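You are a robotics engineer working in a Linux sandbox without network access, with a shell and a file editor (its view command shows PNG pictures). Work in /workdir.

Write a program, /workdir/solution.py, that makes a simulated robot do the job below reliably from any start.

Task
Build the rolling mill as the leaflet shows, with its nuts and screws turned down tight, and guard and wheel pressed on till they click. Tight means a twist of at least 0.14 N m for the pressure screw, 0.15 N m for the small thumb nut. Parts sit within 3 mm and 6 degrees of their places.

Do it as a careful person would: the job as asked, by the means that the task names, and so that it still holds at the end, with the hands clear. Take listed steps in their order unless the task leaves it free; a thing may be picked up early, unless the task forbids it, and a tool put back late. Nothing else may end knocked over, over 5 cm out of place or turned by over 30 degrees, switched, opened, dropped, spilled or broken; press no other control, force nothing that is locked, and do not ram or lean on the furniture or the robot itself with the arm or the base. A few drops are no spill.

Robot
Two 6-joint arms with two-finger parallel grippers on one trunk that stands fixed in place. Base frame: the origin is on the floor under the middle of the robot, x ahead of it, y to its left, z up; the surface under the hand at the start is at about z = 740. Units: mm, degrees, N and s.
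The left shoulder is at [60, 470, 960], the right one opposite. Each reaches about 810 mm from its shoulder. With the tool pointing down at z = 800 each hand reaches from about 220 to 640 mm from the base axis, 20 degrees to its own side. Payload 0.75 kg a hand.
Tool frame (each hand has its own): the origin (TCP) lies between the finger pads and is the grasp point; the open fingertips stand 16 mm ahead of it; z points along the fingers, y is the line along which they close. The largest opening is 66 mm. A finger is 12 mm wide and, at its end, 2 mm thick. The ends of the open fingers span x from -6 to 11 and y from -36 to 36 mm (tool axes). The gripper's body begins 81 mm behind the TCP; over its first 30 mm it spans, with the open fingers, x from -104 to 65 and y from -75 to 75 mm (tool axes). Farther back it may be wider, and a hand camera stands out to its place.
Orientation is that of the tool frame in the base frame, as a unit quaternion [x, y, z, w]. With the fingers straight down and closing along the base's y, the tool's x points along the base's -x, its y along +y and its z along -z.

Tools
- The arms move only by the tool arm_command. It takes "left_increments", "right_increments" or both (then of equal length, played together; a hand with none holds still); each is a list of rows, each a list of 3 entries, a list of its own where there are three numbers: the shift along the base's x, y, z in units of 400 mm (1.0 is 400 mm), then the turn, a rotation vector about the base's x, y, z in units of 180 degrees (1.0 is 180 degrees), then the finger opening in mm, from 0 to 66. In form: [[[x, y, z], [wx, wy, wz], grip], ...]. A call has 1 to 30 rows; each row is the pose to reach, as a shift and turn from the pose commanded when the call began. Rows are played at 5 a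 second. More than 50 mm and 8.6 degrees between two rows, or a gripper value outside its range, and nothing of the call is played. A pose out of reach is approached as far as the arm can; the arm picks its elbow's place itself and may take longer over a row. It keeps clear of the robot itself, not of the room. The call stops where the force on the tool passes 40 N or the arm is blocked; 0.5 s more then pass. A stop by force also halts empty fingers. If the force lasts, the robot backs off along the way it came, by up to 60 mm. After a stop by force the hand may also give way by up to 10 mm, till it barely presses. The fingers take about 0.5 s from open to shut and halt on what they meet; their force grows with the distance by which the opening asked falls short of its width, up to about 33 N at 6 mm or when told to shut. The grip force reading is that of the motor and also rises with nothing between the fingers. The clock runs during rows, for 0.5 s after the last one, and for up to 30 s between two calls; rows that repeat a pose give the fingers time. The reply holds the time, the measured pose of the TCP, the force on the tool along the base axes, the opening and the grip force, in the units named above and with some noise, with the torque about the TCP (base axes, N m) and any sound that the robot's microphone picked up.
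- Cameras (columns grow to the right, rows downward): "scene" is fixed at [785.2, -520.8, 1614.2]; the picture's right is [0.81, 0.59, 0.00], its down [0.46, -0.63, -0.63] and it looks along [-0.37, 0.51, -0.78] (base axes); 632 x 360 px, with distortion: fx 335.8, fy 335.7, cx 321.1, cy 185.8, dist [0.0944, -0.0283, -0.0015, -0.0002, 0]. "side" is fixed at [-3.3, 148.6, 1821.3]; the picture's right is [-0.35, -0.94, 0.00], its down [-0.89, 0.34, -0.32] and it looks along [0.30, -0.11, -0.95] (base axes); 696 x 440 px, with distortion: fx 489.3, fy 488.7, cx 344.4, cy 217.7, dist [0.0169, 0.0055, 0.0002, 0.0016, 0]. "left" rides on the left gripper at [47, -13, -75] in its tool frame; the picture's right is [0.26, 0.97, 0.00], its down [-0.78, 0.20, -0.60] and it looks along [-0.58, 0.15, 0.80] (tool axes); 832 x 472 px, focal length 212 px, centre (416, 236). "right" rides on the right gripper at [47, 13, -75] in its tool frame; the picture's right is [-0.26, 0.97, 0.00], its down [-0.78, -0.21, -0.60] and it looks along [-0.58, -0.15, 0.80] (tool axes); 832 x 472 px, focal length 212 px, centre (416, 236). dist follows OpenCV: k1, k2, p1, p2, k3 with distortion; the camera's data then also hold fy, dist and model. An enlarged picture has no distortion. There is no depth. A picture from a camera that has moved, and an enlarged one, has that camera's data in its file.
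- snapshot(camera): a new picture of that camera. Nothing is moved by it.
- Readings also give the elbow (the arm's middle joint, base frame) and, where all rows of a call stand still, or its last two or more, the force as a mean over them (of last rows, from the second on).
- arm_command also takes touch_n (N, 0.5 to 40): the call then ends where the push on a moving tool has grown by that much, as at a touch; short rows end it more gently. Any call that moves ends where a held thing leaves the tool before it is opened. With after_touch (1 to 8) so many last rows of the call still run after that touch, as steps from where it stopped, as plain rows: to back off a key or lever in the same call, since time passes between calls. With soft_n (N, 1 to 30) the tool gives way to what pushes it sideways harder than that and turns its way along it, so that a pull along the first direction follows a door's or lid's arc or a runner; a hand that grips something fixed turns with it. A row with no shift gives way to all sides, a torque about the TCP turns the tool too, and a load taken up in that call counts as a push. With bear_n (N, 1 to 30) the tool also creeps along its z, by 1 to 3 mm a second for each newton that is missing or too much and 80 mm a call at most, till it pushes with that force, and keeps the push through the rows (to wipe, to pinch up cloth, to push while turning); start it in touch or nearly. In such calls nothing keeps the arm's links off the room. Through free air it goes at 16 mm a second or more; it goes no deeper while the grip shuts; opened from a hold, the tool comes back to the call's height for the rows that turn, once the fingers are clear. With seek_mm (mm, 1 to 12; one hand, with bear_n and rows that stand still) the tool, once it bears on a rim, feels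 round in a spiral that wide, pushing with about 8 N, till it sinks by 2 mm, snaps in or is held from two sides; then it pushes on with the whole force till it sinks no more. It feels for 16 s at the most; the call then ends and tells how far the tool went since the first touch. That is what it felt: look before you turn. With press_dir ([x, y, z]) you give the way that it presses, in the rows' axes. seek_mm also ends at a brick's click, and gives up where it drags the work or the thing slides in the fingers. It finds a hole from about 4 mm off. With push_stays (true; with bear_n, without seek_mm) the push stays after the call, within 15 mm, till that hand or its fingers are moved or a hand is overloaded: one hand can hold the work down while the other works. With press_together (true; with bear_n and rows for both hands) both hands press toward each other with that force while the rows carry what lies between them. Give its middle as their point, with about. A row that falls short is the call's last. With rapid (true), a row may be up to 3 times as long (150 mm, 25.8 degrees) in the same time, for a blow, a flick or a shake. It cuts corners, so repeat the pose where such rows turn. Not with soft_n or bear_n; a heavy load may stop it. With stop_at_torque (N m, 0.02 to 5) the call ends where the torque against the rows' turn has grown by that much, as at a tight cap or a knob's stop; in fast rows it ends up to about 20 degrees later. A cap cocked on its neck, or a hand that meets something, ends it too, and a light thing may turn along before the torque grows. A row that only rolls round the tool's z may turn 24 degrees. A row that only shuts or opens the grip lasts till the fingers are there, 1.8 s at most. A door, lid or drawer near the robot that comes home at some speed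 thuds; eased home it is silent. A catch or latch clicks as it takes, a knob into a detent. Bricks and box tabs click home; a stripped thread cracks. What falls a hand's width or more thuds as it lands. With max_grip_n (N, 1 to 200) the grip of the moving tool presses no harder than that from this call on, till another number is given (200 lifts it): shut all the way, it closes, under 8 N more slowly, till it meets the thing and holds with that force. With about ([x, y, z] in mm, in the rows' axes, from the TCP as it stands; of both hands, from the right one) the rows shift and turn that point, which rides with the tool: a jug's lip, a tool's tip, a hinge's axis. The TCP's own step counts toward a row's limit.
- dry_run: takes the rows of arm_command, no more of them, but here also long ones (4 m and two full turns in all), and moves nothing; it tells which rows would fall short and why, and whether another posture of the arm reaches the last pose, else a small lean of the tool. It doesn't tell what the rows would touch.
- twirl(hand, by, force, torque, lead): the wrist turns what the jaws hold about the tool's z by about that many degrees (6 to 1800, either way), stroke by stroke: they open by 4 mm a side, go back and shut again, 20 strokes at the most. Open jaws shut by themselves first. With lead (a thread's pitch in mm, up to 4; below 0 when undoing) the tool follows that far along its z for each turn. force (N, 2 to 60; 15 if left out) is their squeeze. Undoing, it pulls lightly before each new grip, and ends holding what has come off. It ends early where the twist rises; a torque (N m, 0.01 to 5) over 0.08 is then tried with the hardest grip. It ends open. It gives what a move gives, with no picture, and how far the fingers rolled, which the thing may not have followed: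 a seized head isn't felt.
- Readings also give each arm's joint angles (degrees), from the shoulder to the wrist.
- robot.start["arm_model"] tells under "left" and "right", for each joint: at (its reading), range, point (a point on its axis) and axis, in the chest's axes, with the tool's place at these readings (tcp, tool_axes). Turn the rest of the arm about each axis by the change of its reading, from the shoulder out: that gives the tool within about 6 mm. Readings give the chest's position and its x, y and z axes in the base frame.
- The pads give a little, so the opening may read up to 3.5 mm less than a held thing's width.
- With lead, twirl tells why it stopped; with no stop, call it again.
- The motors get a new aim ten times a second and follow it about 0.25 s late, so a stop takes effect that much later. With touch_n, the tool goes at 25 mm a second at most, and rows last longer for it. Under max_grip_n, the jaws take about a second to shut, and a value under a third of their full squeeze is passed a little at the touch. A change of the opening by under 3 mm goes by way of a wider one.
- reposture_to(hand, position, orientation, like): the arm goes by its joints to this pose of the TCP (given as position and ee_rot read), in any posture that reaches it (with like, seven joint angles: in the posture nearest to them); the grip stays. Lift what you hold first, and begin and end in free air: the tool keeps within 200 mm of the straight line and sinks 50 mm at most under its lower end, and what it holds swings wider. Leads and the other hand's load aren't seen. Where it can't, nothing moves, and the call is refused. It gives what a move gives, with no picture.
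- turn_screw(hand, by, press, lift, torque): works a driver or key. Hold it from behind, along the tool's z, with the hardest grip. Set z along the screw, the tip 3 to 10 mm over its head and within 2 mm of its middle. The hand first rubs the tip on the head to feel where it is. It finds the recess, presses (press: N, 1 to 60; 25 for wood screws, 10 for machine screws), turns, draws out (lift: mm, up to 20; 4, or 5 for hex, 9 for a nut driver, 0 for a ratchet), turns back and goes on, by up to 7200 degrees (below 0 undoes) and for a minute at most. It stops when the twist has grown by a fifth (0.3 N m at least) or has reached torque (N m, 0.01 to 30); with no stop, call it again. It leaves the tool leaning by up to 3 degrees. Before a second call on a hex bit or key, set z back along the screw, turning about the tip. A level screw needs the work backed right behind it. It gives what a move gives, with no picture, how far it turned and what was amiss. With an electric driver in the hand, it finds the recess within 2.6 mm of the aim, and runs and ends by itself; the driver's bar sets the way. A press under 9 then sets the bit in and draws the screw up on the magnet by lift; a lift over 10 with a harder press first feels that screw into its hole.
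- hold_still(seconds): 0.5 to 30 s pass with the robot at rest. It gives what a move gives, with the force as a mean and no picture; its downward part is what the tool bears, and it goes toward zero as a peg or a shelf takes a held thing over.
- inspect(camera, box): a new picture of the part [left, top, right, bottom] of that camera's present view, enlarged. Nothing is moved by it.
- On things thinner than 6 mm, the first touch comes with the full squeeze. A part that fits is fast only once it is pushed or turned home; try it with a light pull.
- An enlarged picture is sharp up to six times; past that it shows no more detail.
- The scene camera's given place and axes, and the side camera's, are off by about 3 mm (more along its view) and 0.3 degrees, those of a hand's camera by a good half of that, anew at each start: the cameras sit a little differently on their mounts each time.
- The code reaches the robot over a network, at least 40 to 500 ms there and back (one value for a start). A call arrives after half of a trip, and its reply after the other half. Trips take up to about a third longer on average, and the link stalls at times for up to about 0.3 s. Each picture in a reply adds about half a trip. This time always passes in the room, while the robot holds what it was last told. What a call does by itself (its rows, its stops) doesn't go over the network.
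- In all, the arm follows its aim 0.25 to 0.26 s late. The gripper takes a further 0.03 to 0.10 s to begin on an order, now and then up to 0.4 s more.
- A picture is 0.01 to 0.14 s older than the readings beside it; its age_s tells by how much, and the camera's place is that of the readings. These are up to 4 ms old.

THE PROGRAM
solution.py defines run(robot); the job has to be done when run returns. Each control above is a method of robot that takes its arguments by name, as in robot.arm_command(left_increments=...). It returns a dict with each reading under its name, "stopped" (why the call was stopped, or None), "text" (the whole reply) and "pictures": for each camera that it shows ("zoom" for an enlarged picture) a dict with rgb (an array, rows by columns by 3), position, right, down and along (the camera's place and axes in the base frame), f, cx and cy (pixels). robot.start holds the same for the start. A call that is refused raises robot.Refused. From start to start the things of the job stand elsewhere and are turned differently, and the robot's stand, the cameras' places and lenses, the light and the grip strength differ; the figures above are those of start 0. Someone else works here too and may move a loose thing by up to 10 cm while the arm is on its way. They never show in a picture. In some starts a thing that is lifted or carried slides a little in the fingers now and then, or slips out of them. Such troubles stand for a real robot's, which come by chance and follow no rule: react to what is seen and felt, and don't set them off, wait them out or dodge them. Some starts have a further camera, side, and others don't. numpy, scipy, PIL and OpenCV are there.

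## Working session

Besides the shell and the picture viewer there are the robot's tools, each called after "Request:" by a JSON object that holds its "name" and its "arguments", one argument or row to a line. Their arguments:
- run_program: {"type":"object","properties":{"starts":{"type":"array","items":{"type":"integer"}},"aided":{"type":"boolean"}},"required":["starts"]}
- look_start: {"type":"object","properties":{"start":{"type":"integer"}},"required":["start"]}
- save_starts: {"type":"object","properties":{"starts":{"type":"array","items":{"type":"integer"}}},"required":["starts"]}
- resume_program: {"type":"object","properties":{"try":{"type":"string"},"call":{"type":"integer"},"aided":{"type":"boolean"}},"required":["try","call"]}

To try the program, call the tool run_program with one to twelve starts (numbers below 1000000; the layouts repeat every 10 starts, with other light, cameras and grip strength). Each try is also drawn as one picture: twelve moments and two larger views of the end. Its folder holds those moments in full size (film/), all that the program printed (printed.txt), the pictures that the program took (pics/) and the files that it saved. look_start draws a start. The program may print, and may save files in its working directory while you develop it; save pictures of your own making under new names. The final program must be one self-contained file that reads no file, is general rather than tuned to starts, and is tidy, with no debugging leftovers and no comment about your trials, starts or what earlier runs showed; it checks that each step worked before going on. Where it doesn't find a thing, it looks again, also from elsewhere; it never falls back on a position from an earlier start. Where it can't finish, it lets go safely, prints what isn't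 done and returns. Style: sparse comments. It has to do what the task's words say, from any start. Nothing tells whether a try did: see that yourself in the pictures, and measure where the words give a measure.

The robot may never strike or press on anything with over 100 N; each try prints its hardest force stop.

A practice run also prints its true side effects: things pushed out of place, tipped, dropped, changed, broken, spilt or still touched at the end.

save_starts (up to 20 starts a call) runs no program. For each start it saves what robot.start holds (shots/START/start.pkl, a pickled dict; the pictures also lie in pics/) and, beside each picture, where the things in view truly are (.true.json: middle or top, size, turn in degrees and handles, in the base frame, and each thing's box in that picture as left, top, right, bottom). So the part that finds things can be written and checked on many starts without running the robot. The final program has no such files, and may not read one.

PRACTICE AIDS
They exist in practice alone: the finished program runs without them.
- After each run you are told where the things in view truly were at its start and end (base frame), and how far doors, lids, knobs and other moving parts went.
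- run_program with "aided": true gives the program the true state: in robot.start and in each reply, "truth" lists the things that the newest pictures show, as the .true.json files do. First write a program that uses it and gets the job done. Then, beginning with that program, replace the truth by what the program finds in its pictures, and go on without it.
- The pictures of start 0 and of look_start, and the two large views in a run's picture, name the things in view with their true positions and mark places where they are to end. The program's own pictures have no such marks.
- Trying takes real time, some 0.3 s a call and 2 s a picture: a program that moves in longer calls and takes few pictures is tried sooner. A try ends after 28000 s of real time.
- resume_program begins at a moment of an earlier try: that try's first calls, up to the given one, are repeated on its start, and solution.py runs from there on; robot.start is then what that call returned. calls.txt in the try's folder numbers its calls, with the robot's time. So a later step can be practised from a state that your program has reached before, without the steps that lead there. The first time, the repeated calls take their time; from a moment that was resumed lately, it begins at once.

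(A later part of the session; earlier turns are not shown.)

```bash
cd /workdir; ls; wc -l src/* mains/* tools/*
```

```text
build.py
mains
old
pics
runs
shots
solution.py
src
start0
tools
     94 src/00_head.py
     96 src/10_shape.py
    177 src/12_models.py
     79 src/14_kinds.py
    259 src/20_vision.py
     91 src/25_finding.py
    232 src/30_arm.py
     56 src/35_terrain.py
    147 src/40_scene.py
    179 src/42_survey.py
    140 src/50_plan.py
    118 src/55_haul.py
    215 src/60_work.py
     51 src/dev.py
     14 mains/m1.py
     39 mains/m2.py
     29 mains/m3.py
     23 mains/m4.py
     16 mains/m5.py
      7 mains/r.py
     12 mains/sv.py
     21 mains/t1.py
     25 mains/t2.py
     21 mains/t3.py
      3 tools/L
     13 tools/R
   1939 tools/S.py
     10 tools/an_fric.py
     25 tools/an_fric2.py
     12 tools/body.py
     15 tools/body2.py
     83 tools/bodyD.pkl
     63 tools/cal15.pkl
     55 tools/cal5.pkl
     38 tools/cal_an.py
     12 tools/cal_fit.py
     26 tools/cal_nl.py
      6 tools/ed.py
     48 tools/fit_a.py
     26 tools/fit_b.py
     21 tools/fit_c.py
     25 tools/fit_frame.py
     16 tools/fr.py
     25 tools/frame_poses.pkl
      7 tools/hl.py
     10 tools/io_.py
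     18 tools/mont.py
     43 tools/off.py
      9 tools/ov.py
      7 tools/parts0.pkl
     10 tools/parts1.pkl
      3 tools/parts2.pkl
      9 tools/parts3.pkl
      3 tools/parts4.pkl
      4 tools/parts5.pkl
      7 tools/parts6.pkl
      8 tools/parts7.pkl
      6 tools/parts8.pkl
      6 tools/parts9.pkl
    155 tools/pfit.py
     17 tools/pl.py
     17 tools/rect_grip.py
    219 tools/scene0.pkl
    220 tools/scene1.pkl
    234 tools/scene2.pkl
    162 tools/scene3.pkl
    188 tools/scene4.pkl
    228 tools/scene5.pkl
    194 tools/scene6.pkl
    247 tools/scene7.pkl
    201 tools/scene8.pkl
    150 tools/scene9.pkl
     38 tools/sv.py
     13 tools/t0.py
      9 tools/t1.py
     26 tools/t10.py
     11 tools/t11.py
      6 tools/t2.py
      6 tools/t3.py
     24 tools/t4.py
      7 tools/t5.py
      9 tools/t6.py
     14 tools/t7.py
     29 tools/t8.py
     13 tools/t9.py
     16 tools/topv.py
   7205 total
```

```bash
cd /workdir; cat src/00_head.py src/10_shape.py src/12_models.py src/14_kinds.py
```

```text
"""Builds the rolling mill with two arms and their hand cameras (mm, degrees, N)."""
import collections
import copy
import functools
import itertools
import re

import cv2
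import numpy as np
from scipy.optimize import least_squares
from scipy.spatial import ConvexHull, Delaunay, KDTree
from scipy.spatial.transform import Rotation

TABLE = 740.0
X, Y, Z = np.eye(3)
SIGNS = (1, -1)
norm = np.linalg.norm


class Trouble(Exception):
    """A step did not work out."""


# ---------------------------------------------------------------- poses

def turn(axis, degrees):
    """Rotation about an axis as a 4x4 pose; a stack of them for an array of angles."""
    angles = np.radians(np.asarray(degrees, float))[..., None, None]
    k = np.zeros((4, 4))
    k[:3, :3] = np.cross(np.eye(3), unit(axis))
    return np.eye(4) + np.sin(angles) * k + (1 - np.cos(angles)) * (k @ k)


def shift(*offset):
    offset = np.asarray(offset[0] if len(offset) == 1 else offset, float)
    T = np.tile(np.eye(4), offset.shape[:-1] + (1, 1))
    T[..., :3, 3] = offset
    return T


def placed(T, position):
    T = np.array(T)
    T[..., :3, 3] = position
    return T


def inv(T):
    return np.linalg.inv(T)


def unit(v):
    v = np.asarray(v, float)
    return v / (norm(v, axis=-1, keepdims=True) + 1e-12)


def apply(T, points):
    moved = np.asarray(points, float) @ np.swapaxes(T[..., :3, :3], -1, -2)
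    return moved + (T[..., None, :3, 3] if np.ndim(points) > 1 else T[..., :3, 3])


def angle(a, b):
    return np.degrees(np.arccos(np.clip((unit(a) * unit(b)).sum(-1), -1, 1)))


def swing(a, b):
    """The shortest rotation that takes direction a to b."""
    axis = np.cross(a, b)
    if norm(axis) < 1e-9:
        axis = np.cross(a, X if abs(unit(a)[0]) < 0.9 else Y)
    return turn(axis, angle(a, b))


def heading(T):
    return np.degrees(np.arctan2(T[1, 0], T[0, 0]))


def nudged(T, step, pivot=(0, 0, 0)):
    """T turned by step[:3] about its own point pivot and shifted by step[3:], in outer axes."""
    centre = apply(T, pivot)
    return shift(centre + step[3:]) @ turn(step[:3], norm(step[:3])) @ shift(-centre) @ T


def step_between(A, B, pivot=(0, 0, 0)):
    rotation = Rotation.from_matrix((B @ inv(A))[..., :3, :3]).as_rotvec(degrees=True)
    return np.concatenate([rotation, apply(B, pivot) - apply(A, pivot)], -1)


def blend(A, B, count):
    step = step_between(A, B)
    return np.array([nudged(A, step * k / count) for k in range(1, count + 1)])


DOWN = turn(Y, 180)


# ---------------------------------------------------------------- shapes

def span(size):
    return sorted(size) if np.ndim(size) else (-size, size)


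def circle(centre, axis, radius, count=24, arc=(0, 360)):
    angles = np.radians(np.linspace(*arc, count + 1))[:, None]
    u = np.roll(axis, 1)
    return np.asarray(centre) + radius * (np.cos(angles) * u + np.sin(angles) * np.cross(axis, u))


class Shape:
    """Convex solids, and the edges of them that a picture can show."""

    def __init__(self):
        self.solids, self.creases, self.lines, self.rods = [], [], [], []

    def block(self, x, y, z, inset=0.0, edges=True):
        (x0, x1), (y0, y1), (z0, z1) = span(x), span(y), span(z)
        low, high = (np.array([(x0 + i, y0 + i, h), (x1 - i, y0 + i, h),
                               (x1 - i, y1 - i, h), (x0 + i, y1 - i, h)])
                     for i, h in ((0, z0), (inset, z1)))
        self.solids.append(np.r_[low, high])
        if edges:
            for k in range(4):
                self.creases += [(low[k - 1], low[k]), (high[k - 1], high[k]), (low[k], high[k])]

    def line(self, points):
        self.lines += zip(points[:-1], points[1:])

    def ring(self, centre, axis, radius, **options):
        self.line(circle(centre, axis, radius, **options))

    def rod(self, axis, ends, radius, at=(0, 0, 0), rims=(True, True)):
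        a, b = (np.asarray(at) + axis * end for end in ends)
        self.solids.append(np.r_[circle(a, axis, radius, 16)[1:], circle(b, axis, radius, 16)[1:]])
        self.rods.append((a, b, radius))
        for centre in itertools.compress((a, b), rims):
            self.ring(centre, axis, radius)

    def finish(self, spacing=1.0):
        self.spacing = spacing
        self.corners = np.concatenate(self.solids)
        self.centre = (self.corners.min(0) + self.corners.max(0)) / 2
        self.radius = norm(self.corners - self.centre, axis=1).max()
        faces = [np.unique(ConvexHull(s).equations.round(5), axis=0) for s in self.solids]
        self.faces = np.concatenate(faces).astype('f4')
        self.starts = np.cumsum([0] + [len(f) for f in faces[:-1]])
        points, along = self.sample(self.creases)
        across = unit(np.cross(along, (0.31, 0.53, 0.79)))
        round_it = np.arange(12)[:, None, None] * np.pi / 6
        probes = points + 0.2 * (np.cos(round_it) * across + np.sin(round_it) * np.cross(along, across))
        real = (self.distance(probes) < 0).sum(0) % 6 != 0
        more_points, more_along = self.sample(self.lines)
        self.points, self.along = np.r_[points[real], more_points], np.r_[along[real], more_along]
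        return self

    def sample(self, segments):
        a, b = np.reshape(segments, (-1, 2, 3)).transpose(1, 0, 2)
        counts = np.maximum(1, np.round(norm(b - a, axis=1) / self.spacing)).astype(int)
        which = np.repeat(np.arange(len(a)), counts)
        share = (np.arange(len(which)) - (np.cumsum(counts) - counts)[which] + 0.5) / counts[which]
        return a[which] + (b - a)[which] * share[:, None], unit(b - a)[which]

    def heights(self, points):
        return np.asarray(points, 'f4') @ self.faces[:, :3].T + self.faces[:, 3]

    def distance(self, points):
        return np.maximum.reduceat(self.heights(points), self.starts, -1).min(-1)

    def hides(self, points, eye):
        start, end = self.heights(eye) + 0.1, self.heights(points) + 0.1
        with np.errstate(all='ignore'):
            cross = start / (start - end)
        enter = np.where(start > 0, np.where(end > 0, 2, cross), 0)
        leave = np.where((start <= 0) & (end > 0), cross, 1)
        return (np.maximum.reduceat(enter, self.starts, 1)
                < np.minimum.reduceat(leave, self.starts, 1)).any(1)

    def outline(self, eye):
        """The edge points seen from eye, and the directions of their edges."""
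        flanks = []
        for a, b, radius in self.rods:
            axis = unit(b - a)
            out = eye - a - axis * ((eye - a) @ axis)
            near = radius / max(norm(out), radius)
            middle = radius * near * unit(out)
            side = radius * np.sqrt(1 - near ** 2) * np.cross(axis, unit(out))
            flanks += [(a + middle + s * side, b + middle + s * side) for s in SIGNS]
        points, along = self.sample(flanks)
        points, along = np.r_[self.points, points], np.r_[self.along, along]
        seen = ~self.hides(points, eye)
        return points[seen], along[seen]


def frame_shape():
    """x runs along the rollers toward the wheel; the origin is on the table between the cheeks."""
    s = Shape()
    s.block((-85.3, 61.3), 73.3, (0, 16), edges=False)
    for side, z in itertools.product(SIGNS, (4.7, 13.3)):
        s.rod(X, (-85.3, 61.3), 2.7, (0, side * 72.8, z), rims=())
        s.rod(Y, (-73.3, 73.3), 2.7, (side * 72.8 - 12, 0, z), rims=())
    for a in SIGNS:
        cheek = (a * 37.6, a * 53.4)
        s.block(cheek, 16, (16, 44))
        for b in SIGNS:
            s.block(cheek, (b * 16, b * 46), (16, 112.1))
            s.block(cheek, (b * 16, b * 46), (112.1, 114), inset=1.85)
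            s.rod(Z, (114, 140), 3, (a * 45.5, b * 34, 0), rims=())
            s.block(13.8, (a * 58 + b * 7.5, a * 58 + b * 13.8), (16, 36))
            s.block((b * 7.5, b * 13.8), (a * 50.5, a * 65.5), (16, 36))
    s.block((-77.4, -63.5), 19.1, (16, 26))
    return s.finish(2.0)


def bearing_shape(height, grooves):
    s = Shape()
    for a in SIGNS:
        s.block(12.5, (a * 7.4, a * 15.5), (0, height))
        s.block(12.5, (a * 5.5, a * 7.4), (2.5 * (0 in grooves), height - 2.5), edges=False)
        for b in SIGNS:
            s.block((b * 8.6, b * 12.5), (a * 15.5, a * 21), (0, height))
        for z in grooves:
            s.ring((a * 12.5, 0, z), X, 7.4, count=10, arc=(180, 360) if z else (0, 180))
        if 0 not in grooves:
            s.line(np.array([(a * 12.5, -7.4, 0), (a * 12.5, 7.4, 0)]))
    s.block(12.5, 7.4, (7.3 * (0 in grooves), height - 7.3), edges=False)
    return s.finish(0.8)


def roller_shape(end, stub=False):
    s = Shape()
    s.rod(X, (-29.5, 29.5), 16)
    s.rod(X, (-31, 31), 14.5)
    s.rod(X, (-61.3, -31), 7, rims=(False, True))
    s.rod(X, (31, end), 7)
    s.rod(X, (-73.1, -61.3), 17.3)
    if stub:
        s.rod(X, (end, 88), 5)
    return s.finish(1.5)


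def feed_shape():
    s = Shape()
    s.block(6.95, 6.95, (0, 55.3))
    s.block(21.9, 40, (55.3, 60))
    for a in SIGNS:
        s.block((a * 19.3, a * 21.9), 40, (60, 65.8))
    return s.finish(1.2)


def guard_shape():
    s = Shape()
    s.block((-10.2, -7.2), 21.6, (0, 98))
    s.block(10.2, 24.5, (98, 101))
    for a in SIGNS:
        s.block(10.2, (a * 21.6, a * 24.5), (0, 98))
    return s.finish(1.5)


def yoke_shape():
    s = Shape()
    s.block(10, 46, (0, 14))
    s.rod(Z, (14, 17.5), 9)
    s.ring((0, 0, 17.5), Z, 5.2)
    for y, z in itertools.product((-34, 34), (0, 14)):
        s.ring((0, y, z), Z, 3.6, count=16)
    s.ring((0, 0, 0), Z, 4.3, count=16)
    return s.finish(1.0)


def nut_shape():
    s = Shape()
    s.rod(Z, (5, 15), 10.9)
    s.rod(Z, (0, 5), 7)
    for z in (0, 15):
        s.ring((0, 0, z), Z, 3.4, count=16)
    return s.finish(0.6)


def screw_shape():
    s = Shape()
    s.rod(Z, (46.6, 60.6), 14.7)
    s.rod(Z, (0, 46.6), 3.75)
    s.ring((0, 0, 60.6), Z, 5.65)
    return s.finish(0.8)


def wheel_shape():
    s = Shape()
    s.rod(X, (-4, 4), 48)
    s.rod(X, (-10, 7.5), 12.1)
    for a in range(0, 360, 30):
        s.solids.append(np.concatenate([circle((x, 0, 0), X, radius, 2, (a, a + 30))
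                                        for x in (-6, 6) for radius in (40, 46)]))
    for x, radius in ((-6.1, 46), (6.1, 46), (-6.1, 39), (6.1, 39), (-10, 6.85), (7.5, 6.85)):
        s.ring((x, 0, 0), X, radius, count=48 if radius > 10 else 24)
    return s.finish(1.5)


def roller_board_shape():
    s = Shape()
    s.block(135, 111, (0, 8.6))
    for x, y in itertools.product((35, 97.6), (58, -34)):
        s.block((x - 14, x + 14), (y - 4.5, y + 4.5), (8.6, 35), edges=False)
    return s.finish(4)


def wheel_board_shape():
    s = Shape()
    s.block(144, 124.4, (0, 8.6))
    boxes = [(-29.6, y, 13.8, 13.8, 26.5) for y in (92.2, 14.1)] + [(90, -25.7, 20.7, 7.9, 16.5)]
    boxes += [(90.4, y, 40, 4, 29.5) for y in (-81.6, -101.7)]
    boxes += [(x, y, 3.8, 11.6, 16.3) for x in (-52.7, -16.8) for y in (-51.8, -103.7)]
    for x, y, dx, dy, top in boxes:
        s.block((x - dx, x + dx), (y - dy, y + dy), (8.6, top))
    for y in (100.2, 38.2):
        s.rod(Z, (8.6, 38), 10.9, (90.2, y, 0))
    for k in range(4):
        s.rod(Z, (8.6, 15), 2.6, (-119.7, 90.3 - 58 * k, 0))
    return s.finish(4)


# Sections through the +y finger of shut jaws: z, from x, to x, from y, to y.
FINGER = ((16, -6, 10, 0, 2.5), (0, -7, 12, 0, 8), (-40, -23, 21, 2, 27),
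          (-55, -29, 28, 4, 29), (-78, -21, 21, 4, 29))
KNUCKLE = ((-45, -26, 25, 3, 28), (-50, -29, 28, 4, 29), (-58, -29, 28, 4, 29), (-63, -21, 22, 4, 29))


@functools.lru_cache
def finger_shape(gap):
    s = Shape()
    for side, sections in itertools.product(SIGNS, (FINGER[:3] + ((-78, -21, 21, 4, 29),), KNUCKLE)):
        s.solids.append(np.array([(x, side * (gap / 2 + y), z) for z, x0, x1, y0, y1 in sections
                                  for x in (x0 - 1, x1 + 1) for y in (y0 - 1, y1 + 1)]))
    return s.finish()


def grid(x, y, z, spacing):
    sides = [np.linspace(*span(s), int(np.ceil(np.ptp(span(s)) / spacing)) + 1) for s in (x, y, z)]
    return np.stack(np.meshgrid(*sides), -1).reshape(-1, 3)


def finger_points():
    """Points on the skin of the +y finger when the jaws are shut."""
    points = []
    for z in (15.5, 12, 8, 4, 0, -5, -10, -16, -22, -30, -38, -46, -55, -65):
        x0, x1, y0, y1 = (np.interp(-z, [-row[0] for row in FINGER], [row[k] for row in FINGER])
                          for k in range(1, 5))
        slab = grid((x0, x1), (y0, y1), (z, z), 4.5 if z > -12 else 7)
        points.append(slab[np.isin(slab[:, 0], (x0, x1)) | np.isin(slab[:, 1], (y0, y1))])
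    return np.concatenate(points)


FINGER_POINTS = finger_points()
BODY_POINTS = np.concatenate([
    grid(22, 77, (-72, -72), 11), grid((-104, -30), 25, (-81, -81), 11), grid((30, 62), 25, (-68, -68), 11),
    grid((-104, 65), 25, (-111, -111), 25), grid(35, 77, (-111, -111), 25), grid(45, 45, (-240, -150), 45)])


def finger_skin(gap):
    finger = FINGER_POINTS + (0, gap / 2, 0)
    return np.r_[finger, finger * (1, -1, 1)]


def hand_points(gap):
    return np.r_[finger_skin(gap), BODY_POINTS]


FRAME = frame_shape()
BOARDS = roller_board_shape(), wheel_board_shape()


# ---------------------------------------------------------------- kinds of parts

class Kind:
    """rests: (attitude, the yaw within which it looks different); twins: turns that change nothing."""

    def __init__(self, name, count, shape, colour, rests, twins, pinches, balance=None, steady=4):
        self.name, self.count, self.shape, self.colour = name, count, shape, colour
        self.rests, self.steady, self.twins, self.pinches = rests, steady, np.array(twins), pinches
        self.balance = shape.centre if balance is None else np.array(balance)

    def attitudes(self, leaning=False):
        if leaning:
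            leans = [turn(axis, 24) for axis in (X, Y, -X, -Y)]
            return np.concatenate([turn(Z, np.arange(0, 360, 15)) @ lean @ rest
                                   for rest, yaw in self.rests for lean in leans[:max(yaw // 90, 1)]])
        return np.concatenate([turn(Z, np.arange(0, yaw, 12)) @ rest for rest, yaw in self.rests])

    def grasps(self):
        """Tool poses in the part's axes, their widths, and how poor a hold each gives."""
        pad, found = grid(5.5, (0, 0), (-9, 15.5), 1.8), []
        for axis, width, centres in self.pinches:
            across = np.roll(axis, 1)
            start = np.eye(4)
            start[:3, :3] = np.c_[np.cross(axis, across), axis, across]
            skin = [pad + (0, side * (width / 2 - 0.7), 0) for side in SIGNS]
            for centre, slant in itertools.product(centres, range(0, 360, 10)):
                G = shift(centre) @ turn(axis, slant) @ start
                poses = G @ shift(np.outer(np.arange(-62, 4, 2.0), Z))
                touch = np.logical_and(*(self.shape.distance(apply(poses, side)) < 0 for side in skin))
                entry = touch.any(1).argmax()
                for k in entry + np.array([2, 3, 4, 6, 9]):
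                    if k >= len(poses) or touch[k].sum() < 10:
                        continue
                    fingers = apply(poses[k], hand_points(width + 3))
                    if self.shape.distance(fingers).min() > 0.3:
                        lever = norm(np.cross(apply(poses[k], pad[touch[k]].mean(0)) - self.balance, axis))
                        cost = 30 / touch[k].sum() + lever * self.shape.radius / 1200
                        found += [(poses[k] @ turn(Z, spin), width, cost) for spin in (0, 180)]
        return [np.array(column) for column in zip(*found)]


def about(point, T):
    return shift(point) @ T @ shift(-np.array(point))


UPRIGHT, UPENDED, ON_SIDE, ON_END = np.eye(4), turn(X, 180), turn(Y, 90), turn(X, 90)
HALF_TURNS = turn(Z, [0, 180])
SPINS = np.arange(0, 360, 15)

HALF = Kind('half bearing', 4, bearing_shape(16, [16]), 'copper',
            [(UPRIGHT, 180), (UPENDED, 180), (ON_SIDE, 360), (ON_END, 360)], HALF_TURNS,
            [(X, 25, [(0, 0, 4.5), (0, 13, 8)]), (Y, 42, [(0, 0, 8)]), (Z, 16, [(0, 13, 8)])])
DOUBLE = Kind('double bearing', 2, bearing_shape(33.2, [0, 33.2]), 'brass',
              [(UPRIGHT, 180), (ON_SIDE, 180), (ON_END, 180)],
              [*HALF_TURNS, *about((0, 0, 16.6), UPENDED @ HALF_TURNS)],
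              [(X, 25, [(0, 0, 16.6), (0, 13, 24), (0, -13, 24)]), (Y, 42, [(0, 0, 16.6)]),
               (Z, 33.2, [(0, 13, 16.6)])])
LONG, SHORT = (Kind(name + ' roller', 1, shape, 'grey', [(UPRIGHT, 360)], turn(X, SPINS),
                    [(Y, 32, [(-7, 0, 0)])], (-7, 0, 0))
               for name, shape in (('long', roller_shape(73, stub=True)), ('short', roller_shape(60))))
FEED = Kind('feed table', 2, feed_shape(), 'grey',
            [(UPRIGHT, 180), (UPENDED, 180), (turn(Y, 74.9), 360), (turn(X, 59.1), 360)], HALF_TURNS,
            [(X, 43.8, [(0, y, 60.5) for y in (0, 14, 26)]), (X, 13.9, [(0, 0, 35)]), (Y, 13.9, [(0, 0, 35)])],
            (0, 0, 50), steady=2)
GUARD = Kind('guard', 1, guard_shape(), 'brass',
             [(UPRIGHT, 360), (ON_SIDE, 360), (turn(Y, -90), 360), (ON_END, 360), (turn(X, -90), 360)], [UPRIGHT],
             [(Y, 49, [(0, 0, z) for z in (90, 75, 50)])])
YOKE = Kind('yoke', 2, yoke_shape(), 'grey', [(UPRIGHT, 180), (turn(X, 175), 180), (ON_SIDE, 360)], HALF_TURNS,
            [(X, 20, [(0, y, 7) for y in (0, 18)]), (Z, 14, [(0, 22, 7)])])
NUT = Kind('nut', 4, nut_shape(), 'brass', [(UPRIGHT, 1), (UPENDED, 1), (ON_END, 360), (turn(X, 52), 360)],
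           turn(Z, SPINS), [(Y, 21.8, [(0, 0, 10)])], (0, 0, 9), steady=3)
SCREW = Kind('pressure screw', 2, screw_shape(), 'grey', [(UPRIGHT, 1), (UPENDED, 1), (turn(X, 76.8), 360)],
             turn(Z, SPINS), [(Y, 29.4, [(0, 0, 53.6)])], (0, 0, 45), steady=2)
WHEEL = Kind('wheel', 1, wheel_shape(), 'red', [(UPRIGHT, 360), (ON_SIDE, 1), (turn(Y, -90), 1)],
             turn(X, SPINS), [(X, 12.2, [(0, 0, 30)])], (0, 0, 0), steady=0)
KINDS = LONG, SHORT, FEED, GUARD, WHEEL, YOKE, SCREW, DOUBLE, HALF, NUT
```

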